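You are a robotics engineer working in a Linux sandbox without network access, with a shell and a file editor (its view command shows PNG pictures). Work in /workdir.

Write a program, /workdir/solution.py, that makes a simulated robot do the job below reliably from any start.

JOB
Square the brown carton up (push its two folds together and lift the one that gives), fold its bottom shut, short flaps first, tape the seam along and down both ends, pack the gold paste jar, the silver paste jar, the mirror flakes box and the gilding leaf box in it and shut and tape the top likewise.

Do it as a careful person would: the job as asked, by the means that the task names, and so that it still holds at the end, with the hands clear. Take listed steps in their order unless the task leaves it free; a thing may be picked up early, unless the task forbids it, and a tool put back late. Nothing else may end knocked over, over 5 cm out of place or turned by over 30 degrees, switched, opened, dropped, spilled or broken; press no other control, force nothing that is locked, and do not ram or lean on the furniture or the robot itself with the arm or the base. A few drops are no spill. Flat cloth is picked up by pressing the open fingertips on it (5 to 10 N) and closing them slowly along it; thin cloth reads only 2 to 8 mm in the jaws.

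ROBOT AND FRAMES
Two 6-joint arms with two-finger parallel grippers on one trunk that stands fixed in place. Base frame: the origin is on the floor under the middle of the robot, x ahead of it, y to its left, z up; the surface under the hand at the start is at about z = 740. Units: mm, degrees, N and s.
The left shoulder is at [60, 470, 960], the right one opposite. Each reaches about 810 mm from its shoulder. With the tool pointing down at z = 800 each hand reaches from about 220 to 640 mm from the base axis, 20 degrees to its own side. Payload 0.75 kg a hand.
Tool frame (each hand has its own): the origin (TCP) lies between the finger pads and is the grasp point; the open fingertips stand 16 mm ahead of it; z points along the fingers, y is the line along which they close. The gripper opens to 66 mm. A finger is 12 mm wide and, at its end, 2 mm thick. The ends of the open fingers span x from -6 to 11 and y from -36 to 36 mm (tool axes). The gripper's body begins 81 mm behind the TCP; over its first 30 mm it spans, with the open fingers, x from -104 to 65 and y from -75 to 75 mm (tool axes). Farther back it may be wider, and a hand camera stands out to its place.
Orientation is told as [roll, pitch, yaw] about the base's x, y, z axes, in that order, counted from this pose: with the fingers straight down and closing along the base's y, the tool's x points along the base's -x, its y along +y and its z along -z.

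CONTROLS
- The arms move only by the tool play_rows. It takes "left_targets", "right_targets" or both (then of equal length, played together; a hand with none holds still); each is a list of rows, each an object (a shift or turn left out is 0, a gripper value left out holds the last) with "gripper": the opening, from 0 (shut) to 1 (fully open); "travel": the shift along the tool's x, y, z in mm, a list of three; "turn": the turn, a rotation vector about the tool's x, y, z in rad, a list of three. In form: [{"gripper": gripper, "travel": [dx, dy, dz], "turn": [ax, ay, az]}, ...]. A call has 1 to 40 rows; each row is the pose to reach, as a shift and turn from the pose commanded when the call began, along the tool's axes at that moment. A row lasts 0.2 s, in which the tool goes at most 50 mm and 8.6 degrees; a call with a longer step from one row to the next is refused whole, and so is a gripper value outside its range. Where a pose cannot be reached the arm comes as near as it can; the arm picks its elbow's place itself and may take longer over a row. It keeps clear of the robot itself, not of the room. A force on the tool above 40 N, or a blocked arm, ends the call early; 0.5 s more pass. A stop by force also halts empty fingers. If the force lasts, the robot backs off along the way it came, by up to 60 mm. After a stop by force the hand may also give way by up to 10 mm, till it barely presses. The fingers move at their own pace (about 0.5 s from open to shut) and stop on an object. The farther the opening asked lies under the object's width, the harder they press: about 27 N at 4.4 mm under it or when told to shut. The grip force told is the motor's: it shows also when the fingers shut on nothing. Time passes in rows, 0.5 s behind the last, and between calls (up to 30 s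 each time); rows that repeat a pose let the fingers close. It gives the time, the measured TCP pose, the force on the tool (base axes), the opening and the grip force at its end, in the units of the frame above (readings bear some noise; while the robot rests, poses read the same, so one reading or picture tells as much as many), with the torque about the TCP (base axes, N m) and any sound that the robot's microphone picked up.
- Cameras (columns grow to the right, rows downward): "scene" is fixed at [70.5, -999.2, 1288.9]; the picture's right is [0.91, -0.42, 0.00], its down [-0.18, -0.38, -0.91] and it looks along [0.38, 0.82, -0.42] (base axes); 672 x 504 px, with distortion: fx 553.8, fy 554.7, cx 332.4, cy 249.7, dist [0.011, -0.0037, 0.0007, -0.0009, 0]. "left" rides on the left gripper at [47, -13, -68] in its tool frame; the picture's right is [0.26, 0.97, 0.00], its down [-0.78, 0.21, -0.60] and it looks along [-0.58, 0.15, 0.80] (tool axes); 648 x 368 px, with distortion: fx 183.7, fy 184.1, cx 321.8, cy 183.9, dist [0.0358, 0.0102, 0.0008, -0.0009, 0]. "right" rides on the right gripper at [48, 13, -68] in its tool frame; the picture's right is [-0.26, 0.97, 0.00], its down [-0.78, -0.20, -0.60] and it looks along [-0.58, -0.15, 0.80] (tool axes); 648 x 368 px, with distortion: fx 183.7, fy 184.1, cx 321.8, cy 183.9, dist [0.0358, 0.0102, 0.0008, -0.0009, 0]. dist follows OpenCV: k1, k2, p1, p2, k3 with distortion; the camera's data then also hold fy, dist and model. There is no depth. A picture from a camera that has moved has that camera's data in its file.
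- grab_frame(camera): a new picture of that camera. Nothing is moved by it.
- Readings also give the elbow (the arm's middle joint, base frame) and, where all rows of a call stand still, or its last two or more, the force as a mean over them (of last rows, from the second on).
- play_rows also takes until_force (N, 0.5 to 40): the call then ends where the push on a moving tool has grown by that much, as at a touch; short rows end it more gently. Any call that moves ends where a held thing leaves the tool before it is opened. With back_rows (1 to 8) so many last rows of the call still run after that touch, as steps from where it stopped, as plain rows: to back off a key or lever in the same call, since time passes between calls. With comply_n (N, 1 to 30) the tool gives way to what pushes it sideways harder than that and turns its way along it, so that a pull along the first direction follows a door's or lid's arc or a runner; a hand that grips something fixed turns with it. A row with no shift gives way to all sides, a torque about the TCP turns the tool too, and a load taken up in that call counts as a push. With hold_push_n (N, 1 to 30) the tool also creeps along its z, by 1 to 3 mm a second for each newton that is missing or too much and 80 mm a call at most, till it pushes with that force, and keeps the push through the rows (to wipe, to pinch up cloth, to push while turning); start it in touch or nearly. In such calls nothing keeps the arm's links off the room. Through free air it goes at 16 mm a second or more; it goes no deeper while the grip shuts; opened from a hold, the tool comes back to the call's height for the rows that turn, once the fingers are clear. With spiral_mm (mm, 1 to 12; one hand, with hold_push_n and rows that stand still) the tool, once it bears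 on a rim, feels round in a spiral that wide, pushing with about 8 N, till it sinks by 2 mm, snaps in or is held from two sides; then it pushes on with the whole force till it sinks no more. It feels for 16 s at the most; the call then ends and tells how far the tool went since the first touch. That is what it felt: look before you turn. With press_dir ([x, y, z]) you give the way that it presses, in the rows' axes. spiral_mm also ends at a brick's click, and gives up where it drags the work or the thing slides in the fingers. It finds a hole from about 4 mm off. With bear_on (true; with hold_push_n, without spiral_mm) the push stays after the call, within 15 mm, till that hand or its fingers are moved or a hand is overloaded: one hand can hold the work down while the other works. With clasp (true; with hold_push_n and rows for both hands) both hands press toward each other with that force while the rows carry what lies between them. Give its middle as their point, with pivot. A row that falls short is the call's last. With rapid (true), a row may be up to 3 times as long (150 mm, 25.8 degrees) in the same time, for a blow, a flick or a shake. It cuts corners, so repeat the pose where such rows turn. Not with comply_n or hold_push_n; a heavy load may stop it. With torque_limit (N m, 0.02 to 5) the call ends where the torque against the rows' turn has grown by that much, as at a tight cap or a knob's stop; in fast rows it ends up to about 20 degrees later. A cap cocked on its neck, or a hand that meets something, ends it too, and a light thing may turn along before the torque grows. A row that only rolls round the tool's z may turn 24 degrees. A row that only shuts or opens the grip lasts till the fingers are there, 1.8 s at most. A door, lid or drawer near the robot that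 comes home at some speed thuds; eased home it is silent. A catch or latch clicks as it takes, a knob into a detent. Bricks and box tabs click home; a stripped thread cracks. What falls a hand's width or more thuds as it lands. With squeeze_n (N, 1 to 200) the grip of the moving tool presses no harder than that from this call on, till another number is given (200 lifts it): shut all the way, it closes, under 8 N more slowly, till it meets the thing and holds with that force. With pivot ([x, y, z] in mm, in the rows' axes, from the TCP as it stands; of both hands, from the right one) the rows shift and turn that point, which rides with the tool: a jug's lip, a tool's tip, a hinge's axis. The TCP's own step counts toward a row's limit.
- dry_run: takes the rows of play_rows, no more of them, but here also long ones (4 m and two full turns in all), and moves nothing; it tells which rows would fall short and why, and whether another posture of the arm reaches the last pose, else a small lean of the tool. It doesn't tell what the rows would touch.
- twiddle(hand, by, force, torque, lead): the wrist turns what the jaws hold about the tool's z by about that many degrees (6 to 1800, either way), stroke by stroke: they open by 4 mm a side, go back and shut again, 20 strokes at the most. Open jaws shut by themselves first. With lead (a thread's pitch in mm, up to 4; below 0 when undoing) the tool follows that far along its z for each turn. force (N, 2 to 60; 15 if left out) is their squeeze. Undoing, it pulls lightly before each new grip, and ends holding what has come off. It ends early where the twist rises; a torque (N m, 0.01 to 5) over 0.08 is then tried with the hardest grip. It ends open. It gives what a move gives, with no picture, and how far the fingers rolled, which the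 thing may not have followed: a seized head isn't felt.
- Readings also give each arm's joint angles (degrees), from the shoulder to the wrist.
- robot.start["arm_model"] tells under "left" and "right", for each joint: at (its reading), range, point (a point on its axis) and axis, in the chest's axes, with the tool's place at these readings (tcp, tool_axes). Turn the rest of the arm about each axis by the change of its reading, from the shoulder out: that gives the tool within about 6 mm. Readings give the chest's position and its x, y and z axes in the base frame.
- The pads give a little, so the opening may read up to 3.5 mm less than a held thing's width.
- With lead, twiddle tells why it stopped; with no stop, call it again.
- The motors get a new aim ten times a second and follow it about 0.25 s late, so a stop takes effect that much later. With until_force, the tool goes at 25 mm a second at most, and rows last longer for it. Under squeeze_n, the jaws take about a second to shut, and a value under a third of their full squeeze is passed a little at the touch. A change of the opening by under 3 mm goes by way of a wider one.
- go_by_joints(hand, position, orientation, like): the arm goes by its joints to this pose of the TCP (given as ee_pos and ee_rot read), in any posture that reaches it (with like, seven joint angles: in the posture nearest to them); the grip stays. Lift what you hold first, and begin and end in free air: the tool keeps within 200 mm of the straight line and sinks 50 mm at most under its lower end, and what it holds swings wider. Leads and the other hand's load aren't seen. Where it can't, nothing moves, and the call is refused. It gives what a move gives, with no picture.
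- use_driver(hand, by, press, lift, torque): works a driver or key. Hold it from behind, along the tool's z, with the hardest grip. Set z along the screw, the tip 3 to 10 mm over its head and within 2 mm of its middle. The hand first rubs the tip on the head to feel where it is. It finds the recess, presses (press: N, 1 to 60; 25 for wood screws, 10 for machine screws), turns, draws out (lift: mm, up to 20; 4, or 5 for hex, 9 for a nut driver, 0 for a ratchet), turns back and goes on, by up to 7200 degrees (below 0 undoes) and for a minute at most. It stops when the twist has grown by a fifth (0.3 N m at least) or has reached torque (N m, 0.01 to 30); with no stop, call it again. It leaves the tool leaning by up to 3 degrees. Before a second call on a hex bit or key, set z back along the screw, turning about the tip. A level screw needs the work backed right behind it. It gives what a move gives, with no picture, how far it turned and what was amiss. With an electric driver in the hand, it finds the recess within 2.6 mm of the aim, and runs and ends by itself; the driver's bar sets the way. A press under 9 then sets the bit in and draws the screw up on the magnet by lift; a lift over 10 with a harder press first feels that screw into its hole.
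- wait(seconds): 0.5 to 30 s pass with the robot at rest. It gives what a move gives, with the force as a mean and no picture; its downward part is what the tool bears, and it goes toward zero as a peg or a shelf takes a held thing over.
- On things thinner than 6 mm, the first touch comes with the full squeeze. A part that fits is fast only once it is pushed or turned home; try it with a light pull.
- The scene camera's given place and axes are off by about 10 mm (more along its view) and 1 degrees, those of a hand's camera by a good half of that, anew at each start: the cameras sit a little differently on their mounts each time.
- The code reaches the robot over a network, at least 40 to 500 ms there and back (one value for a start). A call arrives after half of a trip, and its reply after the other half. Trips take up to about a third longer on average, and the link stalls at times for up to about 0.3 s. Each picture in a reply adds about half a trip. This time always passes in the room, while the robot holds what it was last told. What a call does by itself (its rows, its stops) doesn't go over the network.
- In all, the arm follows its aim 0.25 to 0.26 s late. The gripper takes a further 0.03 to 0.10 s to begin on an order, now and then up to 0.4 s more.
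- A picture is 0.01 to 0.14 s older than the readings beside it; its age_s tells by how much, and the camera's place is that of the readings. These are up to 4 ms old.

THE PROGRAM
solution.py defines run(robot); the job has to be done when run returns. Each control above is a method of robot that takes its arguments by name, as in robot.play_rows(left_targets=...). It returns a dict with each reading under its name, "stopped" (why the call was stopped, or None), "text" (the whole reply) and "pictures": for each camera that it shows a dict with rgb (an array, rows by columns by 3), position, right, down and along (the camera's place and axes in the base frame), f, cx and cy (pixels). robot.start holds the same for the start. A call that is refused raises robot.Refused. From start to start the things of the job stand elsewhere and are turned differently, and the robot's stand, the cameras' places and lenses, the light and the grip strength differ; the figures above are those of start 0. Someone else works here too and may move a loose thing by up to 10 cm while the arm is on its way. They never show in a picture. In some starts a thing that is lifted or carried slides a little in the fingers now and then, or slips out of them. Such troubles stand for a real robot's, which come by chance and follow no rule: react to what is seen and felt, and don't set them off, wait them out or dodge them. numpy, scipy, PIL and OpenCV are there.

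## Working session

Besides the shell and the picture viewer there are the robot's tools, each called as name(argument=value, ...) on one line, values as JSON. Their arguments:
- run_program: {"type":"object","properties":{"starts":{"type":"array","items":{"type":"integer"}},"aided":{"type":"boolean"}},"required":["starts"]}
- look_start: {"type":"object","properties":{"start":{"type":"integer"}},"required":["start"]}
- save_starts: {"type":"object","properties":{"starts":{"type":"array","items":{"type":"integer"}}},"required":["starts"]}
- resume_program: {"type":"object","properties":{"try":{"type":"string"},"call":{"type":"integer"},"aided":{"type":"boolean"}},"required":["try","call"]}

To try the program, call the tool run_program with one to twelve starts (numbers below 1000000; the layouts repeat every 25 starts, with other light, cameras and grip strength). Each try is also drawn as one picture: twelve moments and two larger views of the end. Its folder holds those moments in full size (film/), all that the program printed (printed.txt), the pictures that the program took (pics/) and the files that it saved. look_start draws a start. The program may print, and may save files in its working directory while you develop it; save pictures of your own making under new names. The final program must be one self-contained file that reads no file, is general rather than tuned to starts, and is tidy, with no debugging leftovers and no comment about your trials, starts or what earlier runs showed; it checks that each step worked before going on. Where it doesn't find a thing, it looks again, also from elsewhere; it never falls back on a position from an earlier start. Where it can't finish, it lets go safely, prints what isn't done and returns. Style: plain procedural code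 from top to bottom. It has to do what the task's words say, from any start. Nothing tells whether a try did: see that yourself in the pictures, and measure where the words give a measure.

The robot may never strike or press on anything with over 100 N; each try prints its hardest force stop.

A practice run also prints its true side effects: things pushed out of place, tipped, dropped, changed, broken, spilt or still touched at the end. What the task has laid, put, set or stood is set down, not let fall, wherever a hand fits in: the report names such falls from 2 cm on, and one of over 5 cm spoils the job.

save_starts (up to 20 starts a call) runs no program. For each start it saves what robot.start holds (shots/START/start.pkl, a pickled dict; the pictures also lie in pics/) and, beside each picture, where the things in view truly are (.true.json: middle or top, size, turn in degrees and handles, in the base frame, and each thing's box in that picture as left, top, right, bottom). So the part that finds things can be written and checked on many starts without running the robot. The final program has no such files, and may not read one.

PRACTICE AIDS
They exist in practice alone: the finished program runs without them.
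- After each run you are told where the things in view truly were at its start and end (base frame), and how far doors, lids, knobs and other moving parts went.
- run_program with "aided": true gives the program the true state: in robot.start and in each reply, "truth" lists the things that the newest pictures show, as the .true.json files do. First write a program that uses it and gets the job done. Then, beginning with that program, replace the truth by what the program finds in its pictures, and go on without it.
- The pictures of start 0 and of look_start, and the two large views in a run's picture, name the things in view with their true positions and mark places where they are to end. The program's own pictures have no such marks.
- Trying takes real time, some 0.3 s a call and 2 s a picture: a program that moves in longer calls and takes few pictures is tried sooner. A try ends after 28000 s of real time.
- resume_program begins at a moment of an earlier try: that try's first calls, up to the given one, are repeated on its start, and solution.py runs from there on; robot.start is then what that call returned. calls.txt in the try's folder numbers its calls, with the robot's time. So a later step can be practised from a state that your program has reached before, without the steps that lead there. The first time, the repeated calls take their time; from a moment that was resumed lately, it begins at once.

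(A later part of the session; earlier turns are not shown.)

run_program(starts=[514,520,521,522,523,524,502,505,510,512])

```text
start 514: the program ran to its end; ended at 892 s after 584 calls; force stops 0; side effects: none; picture: runs/081_start514/film.png
truly, at the start (base frame, mm): brown carton middle [369.0, -242.0, 742.0], turned -85.0 degrees; gold paste jar middle [294.0, 83.0, 758.0], turned 95.0 degrees; brown carton inside top [329.0, -246.0, 813.0], turned -85.0 degrees; silver paste jar middle [585.0, -69.0, 758.0], turned -29.0 degrees; mirror flakes box middle [304.0, -37.0, 757.0], turned 141.0 degrees; gilding leaf box middle [451.0, 38.0, 754.0], turned -98.0 degrees; brown carton back wall middle [381.0, -382.0, 751.0], turned to 178.0 degrees (shut 90.0, open 0.0); brown carton left wall middle [366.0, -212.0, 748.0], turned to 2.0 degrees (shut 90.0, open 0.0); brown carton back bottom flap middle [299.0, -389.0, 751.0], turned to 0.0 degrees (shut 90.0, open 0.0); brown carton back top flap middle [462.0, -375.0, 751.0], turned to 0.0 degrees (shut 90.0, open 0.0); brown carton front bottom flap middle [288.0, -249.0, 742.0], turned to 0.0 degrees (shut 90.0, open 0.0); brown carton front top flap middle [450.0, -235.0, 742.0], turned to 0.0 degrees (shut 90.0, open 0.0); brown carton left bottom flap middle [289.0, -219.0, 748.0], turned to 0.0 degrees (shut 90.0, open 0.0); brown carton left top flap middle [443.0, -205.0, 748.0], turned to 0.0 degrees (shut 90.0, open 0.0); red tape gun middle [438.0, -604.0, 769.0], turned 8.0 degrees
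truly, at the end (base frame, mm): brown carton middle [389.0, 34.0, 787.0], turned -14.0 degrees; brown carton back wall middle [355.0, -105.0, 787.0], turned to 89.6 degrees (shut 90.0, open 0.0); brown carton back top flap middle [363.0, -71.0, 833.0], turned to 90.1 degrees (shut 90.0, open 0.0); red tape gun middle [446.0, -605.0, 769.0], turned 5.0 degrees; brown carton right top flap middle [436.0, -51.0, 829.0], turned to 90.0 degrees (shut 90.0, open 0.0); brown carton left top flap middle [308.0, -20.0, 829.0], turned to 90.0 degrees (shut 90.0, open 0.0); brown carton right wall middle [471.0, -60.0, 787.0], turned to 90.4 degrees (shut 90.0, open 0.0); brown carton front top flap middle [381.0, 0.0, 833.0], turned to 90.3 degrees (shut 90.0, open 0.0); brown carton left wall middle [273.0, -12.0, 787.0], turned to 90.4 degrees (shut 90.0, open 0.0)
truly, parts that move: brown carton back wall turns from 90 (shut) to 0 (open) degrees: 178 at the start, 45 to 178 on the way, 89.6 at the end; brown carton left wall turns from 90 (shut) to 0 (open) degrees: 2 at the start, 2 to 135 on the way, 90.4 at the end; brown carton back bottom flap turns from 90 (shut) to 0 (open) degrees: 0 at the start, -8.3 to 90.4 on the way, 90 at the end; brown carton back top flap turns from 90 (shut) to 0 (open) degrees: 0 at the start, -102 to 90.3 on the way, 90.1 at the end; brown carton front bottom flap turns from 90 (shut) to 0 (open) degrees: 0 at the start, -2.8 to 90.4 on the way, 90 at the end; brown carton front top flap turns from 90 (shut) to 0 (open) degrees: 0 at the start, -97.8 to 90.3 on the way, 90.3 at the end; brown carton left bottom flap turns from 90 (shut) to 0 (open) degrees: 0 at the start, 0 to 151.3 on the way, 89.7 at the end; brown carton left top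 flap turns from 90 (shut) to 0 (open) degrees: 0 at the start, 0 to 129.4 on the way, 90 at the end

start 520: the program ran to its end; ended at 1074 s after 554 calls; force stops 0; side effects: none; picture: runs/081_start520/film.png
truly, at the start (base frame, mm): brown carton middle [438.0, -174.0, 742.0], turned -60.0 degrees; gold paste jar middle [294.0, -27.0, 758.0], turned 60.0 degrees; brown carton inside top [403.0, -194.0, 813.0], turned -60.0 degrees; silver paste jar middle [473.0, 138.0, 758.0], turned -171.0 degrees; mirror flakes box middle [432.0, 3.0, 757.0], turned -130.0 degrees; gilding leaf box middle [560.0, 60.0, 754.0], turned 3.0 degrees; brown carton back bottom flap middle [437.0, -336.0, 751.0], turned to 0.0 degrees (shut 90.0, open 0.0); brown carton back wall middle [508.0, -295.0, 751.0], turned to 178.0 degrees (shut 90.0, open 0.0); brown carton right bottom flap middle [456.0, -360.0, 744.0], turned to -0.0 degrees (shut 90.0, open 0.0); brown carton right wall middle [523.0, -321.0, 744.0], turned to 2.0 degrees (shut 90.0, open 0.0); brown carton front bottom flap middle [367.0, -214.0, 742.0], turned to 0.0 degrees (shut 90.0, open 0.0); brown carton left bottom flap middle [356.0, -186.0, 748.0], turned to 0.0 degrees (shut 90.0, open 0.0); brown carton left wall middle [423.0, -148.0, 748.0], turned to 2.0 degrees (shut 90.0, open 0.0); brown carton back top flap middle [578.0, -254.0, 751.0], turned to 0.0 degrees (shut 90.0, open 0.0); brown carton right top flap middle [590.0, -282.0, 744.0], turned to -0.0 degrees (shut 90.0, open 0.0); brown carton front top flap middle [508.0, -133.0, 742.0], turned to 0.0 degrees (shut 90.0, open 0.0)
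truly, at the end (base frame, mm): brown carton middle [385.0, 36.0, 787.0], turned -14.0 degrees; red tape gun middle [445.0, -529.0, 769.0], turned 21.0 degrees; brown carton back top flap middle [358.0, -69.0, 833.0], turned to 90.2 degrees (shut 90.0, open 0.0); brown carton back wall middle [349.0, -103.0, 787.0], turned to 89.5 degrees (shut 90.0, open 0.0); brown carton left top flap middle [303.0, -18.0, 829.0], turned to 89.9 degrees (shut 90.0, open 0.0); brown carton front top flap middle [376.0, 1.0, 833.0], turned to 90.3 degrees (shut 90.0, open 0.0); brown carton right wall middle [466.0, -58.0, 787.0], turned to 90.5 degrees (shut 90.0, open 0.0); brown carton left wall middle [268.0, -10.0, 787.0], turned to 90.5 degrees (shut 90.0, open 0.0)
truly, parts that move: brown carton back bottom flap turns from 90 (shut) to 0 (open) degrees: 0 at the start, -10.3 to 90.4 on the way, 90 at the end; brown carton back wall turns from 90 (shut) to 0 (open) degrees: 178 at the start, 45 to 178 on the way, 89.5 at the end; brown carton right bottom flap turns from 90 (shut) to 0 (open) degrees: -0 at the start, -0.2 to 152.9 on the way, 89.7 at the end; brown carton right wall turns from 90 (shut) to 0 (open) degrees: 2 at the start, 2 to 135 on the way, 90.5 at the end; brown carton front bottom flap turns from 90 (shut) to 0 (open) degrees: 0 at the start, 0 to 90.3 on the way, 90 at the end; brown carton left bottom flap turns from 90 (shut) to 0 (open) degrees: 0 at the start, 0 to 149.8 on the way, 89.7 at the end; brown carton left wall turns from 90 (shut) to 0 (open) degrees: 2 at the start, 2 to 135 on the way, 90.5 at the end; brown carton back top flap turns from 90 (shut) to 0 (open) degrees: 0 at the start, -98.1 to 90.4 on the way, 90.2 at the end

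start 521: the program ran to its end; ended at 1034 s after 541 calls; force stops 0; side effects: none; picture: runs/081_start521/film.png
truly, at the start (base frame, mm): brown carton middle [385.0, -70.0, 742.0], turned 16.0 degrees; gold paste jar middle [311.0, 218.0, 758.0], turned -85.0 degrees; brown carton inside top [396.0, -108.0, 813.0], turned 16.0 degrees; silver paste jar middle [454.0, 268.0, 758.0], turned -44.0 degrees; mirror flakes box middle [410.0, 167.0, 757.0], turned 21.0 degrees; gilding leaf box middle [525.0, 178.0, 754.0], turned -168.0 degrees; brown carton back top flap middle [497.0, 47.0, 751.0], turned to 0.0 degrees (shut 90.0, open 0.0); brown carton front top flap middle [362.0, 8.0, 742.0], turned to 0.0 degrees (shut 90.0, open 0.0); brown carton left top flap middle [334.0, -4.0, 748.0], turned to 0.0 degrees (shut 90.0, open 0.0); brown carton left wall middle [356.0, -78.0, 748.0], turned to 2.0 degrees (shut 90.0, open 0.0); brown carton left bottom flap middle [378.0, -153.0, 748.0], turned to 0.0 degrees (shut 90.0, open 0.0); brown carton back wall middle [519.0, -31.0, 751.0], turned to 178.0 degrees (shut 90.0, open 0.0); brown carton front bottom flap middle [408.0, -148.0, 742.0], turned to 0.0 degrees (shut 90.0, open 0.0); brown carton back bottom flap middle [542.0, -109.0, 751.0], turned to 0.0 degrees (shut 90.0, open 0.0); brown carton right bottom flap middle [570.0, -97.0, 744.0], turned to -0.0 degrees (shut 90.0, open 0.0); red tape gun middle [421.0, -385.0, 769.0], turned 6.0 degrees
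truly, at the end (base frame, mm): brown carton middle [379.0, 37.0, 787.0], turned -11.0 degrees; red tape gun middle [422.0, -391.0, 769.0], turned -1.0 degrees; brown carton back wall middle [350.0, -104.0, 787.0], turned to 89.6 degrees (shut 90.0, open 0.0); brown carton back top flap middle [357.0, -69.0, 833.0], turned to 90.1 degrees (shut 90.0, open 0.0); brown carton right top flap middle [429.0, -46.0, 829.0], turned to 90.0 degrees (shut 90.0, open 0.0); brown carton left top flap middle [300.0, -21.0, 829.0], turned to 90.0 degrees (shut 90.0, open 0.0); brown carton back bottom flap middle [357.0, -69.0, 742.0], turned to 90.0 degrees (shut 90.0, open 0.0); brown carton front top flap middle [372.0, 2.0, 833.0], turned to 90.3 degrees (shut 90.0, open 0.0); brown carton right wall middle [464.0, -54.0, 787.0], turned to 90.4 degrees (shut 90.0, open 0.0); brown carton left wall middle [265.0, -13.0, 787.0], turned to 90.4 degrees (shut 90.0, open 0.0)
truly, parts that move: brown carton back top flap turns from 90 (shut) to 0 (open) degrees: 0 at the start, -101.2 to 90.4 on the way, 90.1 at the end; brown carton front top flap turns from 90 (shut) to 0 (open) degrees: 0 at the start, -94.4 to 90.3 on the way, 90.3 at the end; brown carton left top flap turns from 90 (shut) to 0 (open) degrees: 0 at the start, 0 to 126.1 on the way, 90 at the end; brown carton left wall turns from 90 (shut) to 0 (open) degrees: 2 at the start, 2 to 135 on the way, 90.4 at the end; brown carton left bottom flap turns from 90 (shut) to 0 (open) degrees: 0 at the start, 0 to 151.4 on the way, 89.7 at the end; brown carton back wall turns from 90 (shut) to 0 (open) degrees: 178 at the start, 45 to 178 on the way, 89.6 at the end; brown carton front bottom flap turns from 90 (shut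) to 0 (open) degrees: 0 at the start, 0 to 90.4 on the way, 90 at the end; brown carton back bottom flap turns from 90 (shut) to 0 (open) degrees: 0 at the start, -9.2 to 90.4 on the way, 90 at the end

start 522: the program ran to its end; ended at 937 s after 601 calls; force stops 0; side effects: none; picture: runs/081_start522/film.png
truly, at the start (base frame, mm): gold paste jar middle [452.0, 162.0, 758.0], turned -73.0 degrees; brown carton inside top [448.0, -143.0, 813.0], turned -86.0 degrees; silver paste jar middle [326.0, 88.0, 758.0], turned 12.0 degrees; mirror flakes box middle [420.0, 67.0, 757.0], turned 178.0 degrees; gilding leaf box middle [543.0, 78.0, 754.0], turned -165.0 degrees; brown carton back bottom flap middle [415.0, -285.0, 751.0], turned to 0.0 degrees (shut 90.0, open 0.0); brown carton front bottom flap middle [407.0, -145.0, 742.0], turned to 0.0 degrees (shut 90.0, open 0.0); brown carton left bottom flap middle [409.0, -115.0, 748.0], turned to 0.0 degrees (shut 90.0, open 0.0); brown carton right bottom flap middle [421.0, -315.0, 744.0], turned to -0.0 degrees (shut 90.0, open 0.0); brown carton back wall middle [497.0, -280.0, 751.0], turned to 178.0 degrees (shut 90.0, open 0.0); brown carton left wall middle [486.0, -110.0, 748.0], turned to 2.0 degrees (shut 90.0, open 0.0); brown carton right wall middle [498.0, -310.0, 744.0], turned to 2.0 degrees (shut 90.0, open 0.0); brown carton back top flap middle [578.0, -275.0, 751.0], turned to 0.0 degrees (shut 90.0, open 0.0); brown carton front top flap middle [569.0, -135.0, 742.0], turned to 0.0 degrees (shut 90.0, open 0.0); brown carton left top flap middle [563.0, -105.0, 748.0], turned to 0.0 degrees (shut 90.0, open 0.0); brown carton right top flap middle [576.0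, -305.0, 744.0], turned to -0.0 degrees (shut 90.0, open 0.0)
truly, at the end (base frame, mm): brown carton middle [377.0, 43.0, 787.0], turned -12.0 degrees; brown carton back wall middle [349.0, -98.0, 787.0], turned to 90.9 degrees (shut 90.0, open 0.0); brown carton back top flap middle [357.0, -63.0, 833.0], turned to 90.0 degrees (shut 90.0, open 0.0); red tape gun middle [515.0, -525.0, 769.0], turned 0.0 degrees; brown carton left top flap middle [298.0, -13.0, 829.0], turned to 90.0 degrees (shut 90.0, open 0.0); brown carton front top flap middle [370.0, 8.0, 833.0], turned to 90.3 degrees (shut 90.0, open 0.0); brown carton back bottom flap middle [357.0, -63.0, 742.0], turned to 90.0 degrees (shut 90.0, open 0.0); brown carton right wall middle [463.0, -49.0, 787.0], turned to 89.1 degrees (shut 90.0, open 0.0); brown carton left wall middle [263.0, -7.0, 787.0], turned to 89.1 degrees (shut 90.0, open 0.0)
truly, parts that move: brown carton back bottom flap turns from 90 (shut) to 0 (open) degrees: 0 at the start, -10.7 to 90.5 on the way, 90 at the end; brown carton front bottom flap turns from 90 (shut) to 0 (open) degrees: 0 at the start, -1.5 to 90.4 on the way, 90 at the end; brown carton left bottom flap turns from 90 (shut) to 0 (open) degrees: 0 at the start, 0 to 155.6 on the way, 89.7 at the end; brown carton right bottom flap turns from 90 (shut) to 0 (open) degrees: -0 at the start, -0 to 155.7 on the way, 89.7 at the end; brown carton back wall turns from 90 (shut) to 0 (open) degrees: 178 at the start, 45 to 178 on the way, 90.9 at the end; brown carton left wall turns from 90 (shut) to 0 (open) degrees: 2 at the start, 2 to 135 on the way, 89.1 at the end; brown carton right wall turns from 90 (shut) to 0 (open) degrees: 2 at the start,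 2 to 135 on the way, 89.1 at the end; brown carton back top flap turns from 90 (shut) to 0 (open) degrees: 0 at the start, -99.2 to 90.3 on the way, 90 at the end

start 523: the program ran to its end; ended at 1036 s after 574 calls; force stops 0; side effects: none; picture: runs/081_start523/film.png
truly, at the start (base frame, mm): brown carton middle [439.0, -281.0, 742.0], turned -76.0 degrees; gold paste jar middle [305.0, -81.0, 758.0], turned 82.0 degrees; brown carton inside top [401.0, -291.0, 813.0], turned -76.0 degrees; silver paste jar middle [314.0, 85.0, 758.0], turned -169.0 degrees; mirror flakes box middle [420.0, -78.0, 757.0], turned -63.0 degrees; gilding leaf box middle [646.0, -159.0, 754.0], turned -56.0 degrees; brown carton left bottom flap middle [357.0, -272.0, 748.0], turned to 0.0 degrees (shut 90.0, open 0.0); brown carton front bottom flap middle [361.0, -302.0, 742.0], turned to 0.0 degrees (shut 90.0, open 0.0); brown carton left wall middle [432.0, -252.0, 748.0], turned to 2.0 degrees (shut 90.0, open 0.0); brown carton back bottom flap middle [396.0, -437.0, 751.0], turned to 0.0 degrees (shut 90.0, open 0.0); brown carton back wall middle [474.0, -417.0, 751.0], turned to 178.0 degrees (shut 90.0, open 0.0); brown carton right bottom flap middle [407.0, -465.0, 744.0], turned to -0.0 degrees (shut 90.0, open 0.0); brown carton left top flap middle [507.0, -233.0, 748.0], turned to 0.0 degrees (shut 90.0, open 0.0); brown carton right wall middle [482.0, -446.0, 744.0], turned to 2.0 degrees (shut 90.0, open 0.0); brown carton front top flap middle [518.0, -261.0, 742.0], turned to 0.0 degrees (shut 90.0, open 0.0); brown carton back top flap middle [553.0, -397.0, 751.0], turned to 0.0 degrees (shut 90.0, open 0.0)
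truly, at the end (base frame, mm): brown carton middle [379.0, 30.0, 787.0], turned -12.0 degrees; brown carton back wall middle [348.0, -110.0, 787.0], turned to 89.4 degrees (shut 90.0, open 0.0); brown carton back top flap middle [356.0, -75.0, 833.0], turned to 90.1 degrees (shut 90.0, open 0.0); brown carton right top flap middle [429.0, -53.0, 829.0], turned to 90.0 degrees (shut 90.0, open 0.0); brown carton left top flap middle [299.0, -27.0, 829.0], turned to 90.0 degrees (shut 90.0, open 0.0); red tape gun middle [433.0, -665.0, 769.0], turned 21.0 degrees; brown carton back bottom flap middle [356.0, -75.0, 742.0], turned to 90.0 degrees (shut 90.0, open 0.0); brown carton front top flap middle [372.0, -5.0, 833.0], turned to 90.3 degrees (shut 90.0, open 0.0); brown carton right wall middle [464.0, -61.0, 787.0], turned to 90.6 degrees (shut 90.0, open 0.0); brown carton left wall middle [264.0, -20.0, 787.0], turned to 90.6 degrees (shut 90.0, open 0.0)
truly, parts that move: brown carton left bottom flap turns from 90 (shut) to 0 (open) degrees: 0 at the start, 0 to 151.9 on the way, 89.7 at the end; brown carton front bottom flap turns from 90 (shut) to 0 (open) degrees: 0 at the start, -3.2 to 90.4 on the way, 90 at the end; brown carton left wall turns from 90 (shut) to 0 (open) degrees: 2 at the start, 2 to 135 on the way, 90.6 at the end; brown carton back bottom flap turns from 90 (shut) to 0 (open) degrees: 0 at the start, -10.3 to 90.4 on the way, 90 at the end; brown carton back wall turns from 90 (shut) to 0 (open) degrees: 178 at the start, 45 to 178 on the way, 89.4 at the end; brown carton right bottom flap turns from 90 (shut) to 0 (open) degrees: -0 at the start, -0 to 151.3 on the way, 89.7 at the end; brown carton left top flap turns from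 90 (shut) to 0 (open) degrees: 0 at the start, 0 to 125.9 on the way, 90 at the end; brown carton right wall turns from 90 (shut) to 0 (open) degrees: 2 at the start, 2 to 135 on the way, 90.6 at the end

start 524: the program ran to its end; ended at 859 s after 405 calls; force stops 0; side effects: none; picture: runs/081_start524/film.png
truly, at the start (base frame, mm): brown carton middle [484.0, -133.0, 742.0], turned -78.0 degrees; gold paste jar middle [410.0, 146.0, 758.0], turned 35.0 degrees; brown carton inside top [445.0, -142.0, 813.0], turned -78.0 degrees; silver paste jar middle [496.0, 236.0, 758.0], turned -112.0 degrees; mirror flakes box middle [504.0, 99.0, 757.0], turned -111.0 degrees; gilding leaf box middle [636.0, 88.0, 754.0], turned -11.0 degrees; brown carton left bottom flap middle [402.0, -120.0, 748.0], turned to 0.0 degrees (shut 90.0, open 0.0); brown carton front bottom flap middle [405.0, -151.0, 742.0], turned to 0.0 degrees (shut 90.0, open 0.0); brown carton back bottom flap middle [435.0, -287.0, 751.0], turned to 0.0 degrees (shut 90.0, open 0.0); brown carton left wall middle [478.0, -104.0, 748.0], turned to 2.0 degrees (shut 90.0, open 0.0); brown carton back wall middle [514.0, -270.0, 751.0], turned to 178.0 degrees (shut 90.0, open 0.0); brown carton left top flap middle [553.0, -87.0, 748.0], turned to 0.0 degrees (shut 90.0, open 0.0); brown carton front top flap middle [563.0, -115.0, 742.0], turned to 0.0 degrees (shut 90.0, open 0.0); brown carton back top flap middle [594.0, -252.0, 751.0], turned to 0.0 degrees (shut 90.0, open 0.0)
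truly, at the end (base frame, mm): brown carton middle [390.0, 42.0, 787.0], turned -16.0 degrees; gold paste jar middle [428.0, -85.0, 765.0], turned -16.0 degrees; brown carton inside top [370.0, -27.0, 748.0], turned -16.0 degrees; silver paste jar middle [445.0, -27.0, 765.0], turned 170.0 degrees; mirror flakes box middle [303.0, -26.0, 764.0], turned -101.0 degrees; gilding leaf box middle [716.0, 65.0, 754.0], turned -10.0 degrees; brown carton back top flap middle [343.0, -125.0, 853.0], turned to -55.7 degrees (shut 90.0, open 0.0); brown carton front top flap middle [398.0, 68.0, 856.0], turned to -50.1 degrees (shut 90.0, open 0.0); brown carton back wall middle [351.0, -97.0, 787.0], turned to 90.8 degrees (shut 90.0, open 0.0); brown carton right top flap middle [468.0, -56.0, 865.0], turned to -0.0 degrees (shut 90.0, open 0.0); red tape gun middle [536.0, -522.0, 769.0], turned 22.0 degrees; brown carton left top flap middle [273.0, 1.0, 865.0], turned to -0.0 degrees (shut 90.0, open 0.0); brown carton back bottom flap middle [361.0, -62.0, 742.0], turned to 90.0 degrees (shut 90.0, open 0.0); brown carton right wall middle [468.0, -56.0, 787.0], turned to 89.2 degrees (shut 90.0, open 0.0); brown carton left wall middle [273.0, 1.0, 787.0], turned to 89.2 degrees (shut 90.0, open 0.0); brown carton right bottom flap middle [434.0, -46.0, 746.0], turned to 89.8 degrees (shut 90.0, open 0.0)
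truly, parts that move: brown carton left bottom flap turns from 90 (shut) to 0 (open) degrees: 0 at the start, 0 to 152.6 on the way, 89.8 at the end; brown carton front bottom flap turns from 90 (shut) to 0 (open) degrees: 0 at the start, 0 to 90.4 on the way, 90.2 at the end; brown carton back bottom flap turns from 90 (shut) to 0 (open) degrees: 0 at the start, -8.6 to 90.4 on the way, 90 at the end; brown carton left wall turns from 90 (shut) to 0 (open) degrees: 2 at the start, 2 to 135 on the way, 89.2 at the end; brown carton back wall turns from 90 (shut) to 0 (open) degrees: 178 at the start, 45 to 178 on the way, 90.8 at the end; brown carton left top flap turns from 90 (shut) to 0 (open) degrees: 0 at the start, 0 to 0 on the way, -0 at the end; brown carton front top flap turns from 90 (shut) to 0 (open) degrees: 0 at the start, -90.3 to 1.6 on the way, -50.1 at the end; brown carton back top flap turns from 90 (shut) to 0 (open) degrees: 0 at the start, -99.5 to 1.2 on the way, -55.7 at the end
Stopped: I can't get at the gilding leaf box. Not done: pack the gilding leaf box, fold the top shut, tape the top.

start 502: the program ran to its end; ended at 1006 s after 536 calls; force stops 0; side effects: none; picture: runs/081_start502/film.png
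truly, at the start (base frame, mm): brown carton middle [356.0, -129.0, 742.0], turned -99.0 degrees; gold paste jar middle [399.0, 54.0, 758.0], turned 35.0 degrees; brown carton inside top [317.0, -122.0, 813.0], turned -99.0 degrees; silver paste jar middle [325.0, 143.0, 758.0], turned 152.0 degrees; mirror flakes box middle [587.0, 32.0, 757.0], turned -8.0 degrees; gilding leaf box middle [578.0, 155.0, 754.0], turned -120.0 degrees; brown carton back wall middle [333.0, -267.0, 751.0], turned to 178.0 degrees (shut 90.0, open 0.0); brown carton back top flap middle [413.0, -280.0, 751.0], turned to 0.0 degrees (shut 90.0, open 0.0); brown carton left wall middle [361.0, -99.0, 748.0], turned to 2.0 degrees (shut 90.0, open 0.0); brown carton right wall middle [328.0, -297.0, 744.0], turned to 2.0 degrees (shut 90.0, open 0.0); brown carton back bottom flap middle [253.0, -253.0, 751.0], turned to 0.0 degrees (shut 90.0, open 0.0); brown carton front top flap middle [436.0, -142.0, 742.0], turned to 0.0 degrees (shut 90.0, open 0.0); brown carton left top flap middle [437.0, -112.0, 748.0], turned to 0.0 degrees (shut 90.0, open 0.0); brown carton right top flap middle [405.0, -309.0, 744.0], turned to -0.0 degrees (shut 90.0, open 0.0); brown carton front bottom flap middle [276.0, -115.0, 742.0], turned to 0.0 degrees (shut 90.0, open 0.0); brown carton left bottom flap middle [285.0, -86.0, 748.0], turned to 0.0 degrees (shut 90.0, open 0.0)
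truly, at the end (base frame, mm): brown carton middle [381.0, 35.0, 787.0], turned -14.0 degrees; red tape gun middle [441.0, -530.0, 769.0], turned -1.0 degrees; brown carton back wall middle [344.0, -104.0, 787.0], turned to 89.4 degrees (shut 90.0, open 0.0); brown carton back top flap middle [353.0, -69.0, 833.0], turned to 90.1 degrees (shut 90.0, open 0.0); brown carton left top flap middle [298.0, -18.0, 829.0], turned to 90.0 degrees (shut 90.0, open 0.0); brown carton front top flap middle [372.0, 1.0, 833.0], turned to 90.3 degrees (shut 90.0, open 0.0); brown carton left wall middle [263.0, -9.0, 787.0], turned to 90.6 degrees (shut 90.0, open 0.0)
truly, parts that move: brown carton back wall turns from 90 (shut) to 0 (open) degrees: 178 at the start, 45 to 178 on the way, 89.4 at the end; brown carton back top flap turns from 90 (shut) to 0 (open) degrees: 0 at the start, -99.5 to 90.3 on the way, 90.1 at the end; brown carton left wall turns from 90 (shut) to 0 (open) degrees: 2 at the start, 2 to 135 on the way, 90.6 at the end; brown carton right wall turns from 90 (shut) to 0 (open) degrees: 2 at the start, 2 to 135 on the way, 90.6 at the end; brown carton back bottom flap turns from 90 (shut) to 0 (open) degrees: 0 at the start, -8.9 to 90.3 on the way, 90 at the end; brown carton front top flap turns from 90 (shut) to 0 (open) degrees: 0 at the start, -96.4 to 90.3 on the way, 90.3 at the end; brown carton left top flap turns from 90 (shut) to 0 (open) degrees: 0 at the start, 0 to 128.8 on the way, 90 at the end; brown carton right top flap turns from 90 (shut) to 0 (open) degrees: -0 at the start, -0 to 130 on the way, 90 at the end

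start 505: the program ran to its end; ended at 880 s after 531 calls; force stops 0; side effects: none; picture: runs/081_start505/film.png
truly, at the start (base frame, mm): brown carton middle [350.0, -120.0, 742.0], turned -85.0 degrees; gold paste jar middle [514.0, 111.0, 758.0], turned 76.0 degrees; brown carton inside top [310.0, -123.0, 813.0], turned -85.0 degrees; silver paste jar middle [278.0, 116.0, 758.0], turned 64.0 degrees; mirror flakes box middle [611.0, 84.0, 757.0], turned 2.0 degrees; gilding leaf box middle [560.0, -101.0, 754.0], turned -116.0 degrees; brown carton left wall middle [347.0, -90.0, 748.0], turned to 2.0 degrees (shut 90.0, open 0.0); brown carton left bottom flap middle [270.0, -96.0, 748.0], turned to 0.0 degrees (shut 90.0, open 0.0); brown carton front bottom flap middle [269.0, -126.0, 742.0], turned to 0.0 degrees (shut 90.0, open 0.0); brown carton back wall middle [362.0, -259.0, 751.0], turned to 178.0 degrees (shut 90.0, open 0.0); brown carton back bottom flap middle [281.0, -266.0, 751.0], turned to 0.0 degrees (shut 90.0, open 0.0); brown carton left top flap middle [424.0, -83.0, 748.0], turned to 0.0 degrees (shut 90.0, open 0.0); brown carton front top flap middle [431.0, -113.0, 742.0], turned to 0.0 degrees (shut 90.0, open 0.0); brown carton back top flap middle [443.0, -252.0, 751.0], turned to 0.0 degrees (shut 90.0, open 0.0)
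truly, at the end (base frame, mm): brown carton middle [390.0, 37.0, 787.0], turned -11.0 degrees; red tape gun middle [455.0, -540.0, 769.0], turned 1.0 degrees; brown carton back wall middle [360.0, -104.0, 787.0], turned to 89.3 degrees (shut 90.0, open 0.0); brown carton back top flap middle [367.0, -69.0, 833.0], turned to 89.8 degrees (shut 90.0, open 0.0); brown carton right top flap middle [440.0, -46.0, 829.0], turned to 90.0 degrees (shut 90.0, open 0.0); brown carton left top flap middle [310.0, -21.0, 829.0], turned to 90.0 degrees (shut 90.0, open 0.0); brown carton front top flap middle [383.0, 2.0, 833.0], turned to 90.3 degrees (shut 90.0, open 0.0); brown carton right wall middle [475.0, -54.0, 787.0], turned to 90.7 degrees (shut 90.0, open 0.0); brown carton left wall middle [275.0, -13.0, 787.0], turned to 90.7 degrees (shut 90.0, open 0.0)
truly, parts that move: brown carton left wall turns from 90 (shut) to 0 (open) degrees: 2 at the start, 2 to 135 on the way, 90.7 at the end; brown carton left bottom flap turns from 90 (shut) to 0 (open) degrees: 0 at the start, 0 to 156.5 on the way, 89.7 at the end; brown carton front bottom flap turns from 90 (shut) to 0 (open) degrees: 0 at the start, -3.2 to 90.4 on the way, 90 at the end; brown carton back wall turns from 90 (shut) to 0 (open) degrees: 178 at the start, 45 to 178 on the way, 89.3 at the end; brown carton back bottom flap turns from 90 (shut) to 0 (open) degrees: 0 at the start, -9.5 to 90.4 on the way, 90 at the end; brown carton left top flap turns from 90 (shut) to 0 (open) degrees: 0 at the start, 0 to 127 on the way, 90 at the end; brown carton front top flap turns from 90 (shut) to 0 (open) degrees: 0 at the start, -96.4 to 90.3 on the way, 90.3 at the end; brown carton back top flap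 turns from 90 (shut) to 0 (open) degrees: 0 at the start, -101.7 to 90.3 on the way, 89.8 at the end

start 510: the program ran to its end; ended at 1123 s after 551 calls; force stops 0; side effects: none; picture: runs/081_start510/film.png
truly, at the start (base frame, mm): brown carton middle [395.0, -97.0, 742.0], turned -75.0 degrees; gold paste jar middle [622.0, 70.0, 758.0], turned -94.0 degrees; brown carton inside top [357.0, -107.0, 813.0], turned -75.0 degrees; silver paste jar middle [356.0, 73.0, 758.0], turned 31.0 degrees; mirror flakes box middle [367.0, 219.0, 757.0], turned -1.0 degrees; gilding leaf box middle [528.0, 105.0, 754.0], turned 15.0 degrees; brown carton left bottom flap middle [312.0, -88.0, 748.0], turned to 0.0 degrees (shut 90.0, open 0.0); brown carton front bottom flap middle [317.0, -118.0, 742.0], turned to 0.0 degrees (shut 90.0, open 0.0); brown carton left wall middle [387.0, -68.0, 748.0], turned to 2.0 degrees (shut 90.0, open 0.0); brown carton back bottom flap middle [353.0, -253.0, 751.0], turned to 0.0 degrees (shut 90.0, open 0.0); brown carton left top flap middle [462.0, -47.0, 748.0], turned to 0.0 degrees (shut 90.0, open 0.0); brown carton back wall middle [432.0, -232.0, 751.0], turned to 178.0 degrees (shut 90.0, open 0.0); brown carton front top flap middle [474.0, -75.0, 742.0], turned to 0.0 degrees (shut 90.0, open 0.0); brown carton back top flap middle [510.0, -210.0, 751.0], turned to 0.0 degrees (shut 90.0, open 0.0)
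truly, at the end (base frame, mm): brown carton middle [376.0, 41.0, 787.0], turned -12.0 degrees; red tape gun middle [457.0, -465.0, 769.0], turned 19.0 degrees; brown carton back wall middle [347.0, -100.0, 787.0], turned to 90.3 degrees (shut 90.0, open 0.0); brown carton back top flap middle [354.0, -65.0, 833.0], turned to 90.1 degrees (shut 90.0, open 0.0); brown carton left top flap middle [297.0, -16.0, 829.0], turned to 90.0 degrees (shut 90.0, open 0.0); brown carton front top flap middle [369.0, 6.0, 833.0], turned to 90.3 degrees (shut 90.0, open 0.0); brown carton left wall middle [262.0, -9.0, 787.0], turned to 89.7 degrees (shut 90.0, open 0.0)
truly, parts that move: brown carton left bottom flap turns from 90 (shut) to 0 (open) degrees: 0 at the start, 0 to 156.7 on the way, 89.7 at the end; brown carton front bottom flap turns from 90 (shut) to 0 (open) degrees: 0 at the start, -0.1 to 90.4 on the way, 90 at the end; brown carton left wall turns from 90 (shut) to 0 (open) degrees: 2 at the start, 2 to 135 on the way, 89.7 at the end; brown carton back bottom flap turns from 90 (shut) to 0 (open) degrees: 0 at the start, -9.5 to 90.4 on the way, 90 at the end; brown carton left top flap turns from 90 (shut) to 0 (open) degrees: 0 at the start, 0 to 126 on the way, 90 at the end; brown carton back wall turns from 90 (shut) to 0 (open) degrees: 178 at the start, 45 to 178 on the way, 90.3 at the end; brown carton front top flap turns from 90 (shut) to 0 (open) degrees: 0 at the start, -96.6 to 90.3 on the way, 90.3 at the end; brown carton back top flap turns from 90 (shut) to 0 (open) degrees: 0 at the start, -99.6 to 90.3 on the way, 90.1 at the end

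start 512: the program ran to its end; ended at 1142 s after 559 calls; force stops 0; side effects: none; picture: runs/081_start512/film.png
truly, at the start (base frame, mm): brown carton middle [446.0, -203.0, 742.0], turned -70.0 degrees; gold paste jar middle [365.0, 151.0, 758.0], turned 120.0 degrees; brown carton inside top [408.0, -217.0, 813.0], turned -70.0 degrees; silver paste jar middle [492.0, 133.0, 758.0], turned 171.0 degrees; mirror flakes box middle [492.0, 27.0, 757.0], turned -150.0 degrees; gilding leaf box middle [605.0, 34.0, 754.0], turned 72.0 degrees; brown carton back bottom flap middle [417.0, -363.0, 751.0], turned to 0.0 degrees (shut 90.0, open 0.0); brown carton front bottom flap middle [369.0, -231.0, 742.0], turned to 0.0 degrees (shut 90.0, open 0.0); brown carton left bottom flap middle [363.0, -201.0, 748.0], turned to 0.0 degrees (shut 90.0, open 0.0); brown carton back wall middle [493.0, -335.0, 751.0], turned to 178.0 degrees (shut 90.0, open 0.0); brown carton right bottom flap middle [430.0, -390.0, 744.0], turned to -0.0 degrees (shut 90.0, open 0.0); brown carton left wall middle [435.0, -175.0, 748.0], turned to 2.0 degrees (shut 90.0, open 0.0); brown carton back top flap middle [570.0, -307.0, 751.0], turned to 0.0 degrees (shut 90.0, open 0.0); brown carton front top flap middle [522.0, -176.0, 742.0], turned to 0.0 degrees (shut 90.0, open 0.0); brown carton left top flap middle [508.0, -149.0, 748.0], turned to 0.0 degrees (shut 90.0, open 0.0); red tape gun middle [483.0, -522.0, 769.0], turned 15.0 degrees
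truly, at the end (base frame, mm): brown carton middle [365.0, 35.0, 787.0], turned -10.0 degrees; brown carton back wall middle [347.0, -107.0, 787.0], turned to 92.5 degrees (shut 90.0, open 0.0); brown carton back top flap middle [353.0, -72.0, 833.0], turned to 90.1 degrees (shut 90.0, open 0.0); red tape gun middle [488.0, -521.0, 769.0], turned 14.0 degrees; brown carton left top flap middle [291.0, -23.0, 829.0], turned to 90.0 degrees (shut 90.0, open 0.0); brown carton front top flap middle [359.0, 0.0, 833.0], turned to 90.3 degrees (shut 90.0, open 0.0); brown carton back bottom flap middle [353.0, -72.0, 742.0], turned to 90.0 degrees (shut 90.0, open 0.0); brown carton right wall middle [456.0, -53.0, 787.0], turned to 87.5 degrees (shut 90.0, open 0.0); brown carton left wall middle [255.0, -19.0, 787.0], turned to 87.5 degrees (shut 90.0, open 0.0)
truly, parts that move: brown carton back bottom flap turns from 90 (shut) to 0 (open) degrees: 0 at the start, -10.6 to 90.5 on the way, 90 at the end; brown carton front bottom flap turns from 90 (shut) to 0 (open) degrees: 0 at the start, -0.8 to 90.4 on the way, 90 at the end; brown carton left bottom flap turns from 90 (shut) to 0 (open) degrees: 0 at the start, 0 to 153.9 on the way, 89.7 at the end; brown carton back wall turns from 90 (shut) to 0 (open) degrees: 178 at the start, 45 to 178 on the way, 92.5 at the end; brown carton right bottom flap turns from 90 (shut) to 0 (open) degrees: -0 at the start, -0 to 151 on the way, 89.7 at the end; brown carton left wall turns from 90 (shut) to 0 (open) degrees: 2 at the start, 2 to 135 on the way, 87.5 at the end; brown carton back top flap turns from 90 (shut) to 0 (open) degrees: 0 at the start, -99.9 to 90.3 on the way, 90.1 at the end; brown carton front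 top flap turns from 90 (shut) to 0 (open) degrees: 0 at the start, -97.8 to 90.3 on the way, 90.3 at the end
```

```bash
cd /workdir/dev && python3 fin.py 081; cat fin.py; ls ../runs/081_start524/pics | tail -30; grep -n "can't get at" *.py | grep -v final_ 
```

```text
"""Final-build runs: the last left/right views (top tape), the views after the bottom tape, and the packed carton."""
import sys,glob,cv2,json,os,numpy as np
cols=[]
for d in sorted(glob.glob(f'/workdir/runs/{sys.argv[1]}*/')):
    names=sorted((os.path.basename(p)[:-4] for p in glob.glob(d+'pics/*.png')),key=lambda n:int(n.split('_')[0]))
    last=[n for n in names if 'left' in n][-1]
    a=cv2.resize(cv2.imread(d+f'pics/{last}.png')[0:170,200:390],None,fx=2,fy=2,interpolation=cv2.INTER_CUBIC)
    a=np.clip(255*(a/255.)**.75,0,255).astype(np.uint8)
    cv2.putText(a,d[-4:-1],(2,18),0,.7,(0,0,255),2); cols.append(a)
while len(cols)%5: cols.append(cols[0]*0)
cv2.imwrite('/workdir/v/a.png',np.vstack([np.hstack(cols[i:i+5]) for i in range(0,len(cols),5)]))
409_right.json
409_right.png
410_left.json
410_left.png
411_scene.json
411_scene.png
415_right.json
415_right.png
416_left.json
416_left.png
417_scene.json
417_scene.png
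421_right.json
421_right.png
422_left.json
422_left.png
423_scene.json
423_scene.png
427_right.json
427_right.png
428_left.json
428_left.png
429_scene.json
429_scene.png
433_right.json
433_right.png
434_left.json
434_left.png
435_scene.json
435_scene.png
box.py:334:        raise Trouble("I can't get at the tape gun")
box.py:534:        raise Trouble(f"I can't get at the {name}")
items.py:96:    raise Trouble(f"I can't get at the {name}")
```

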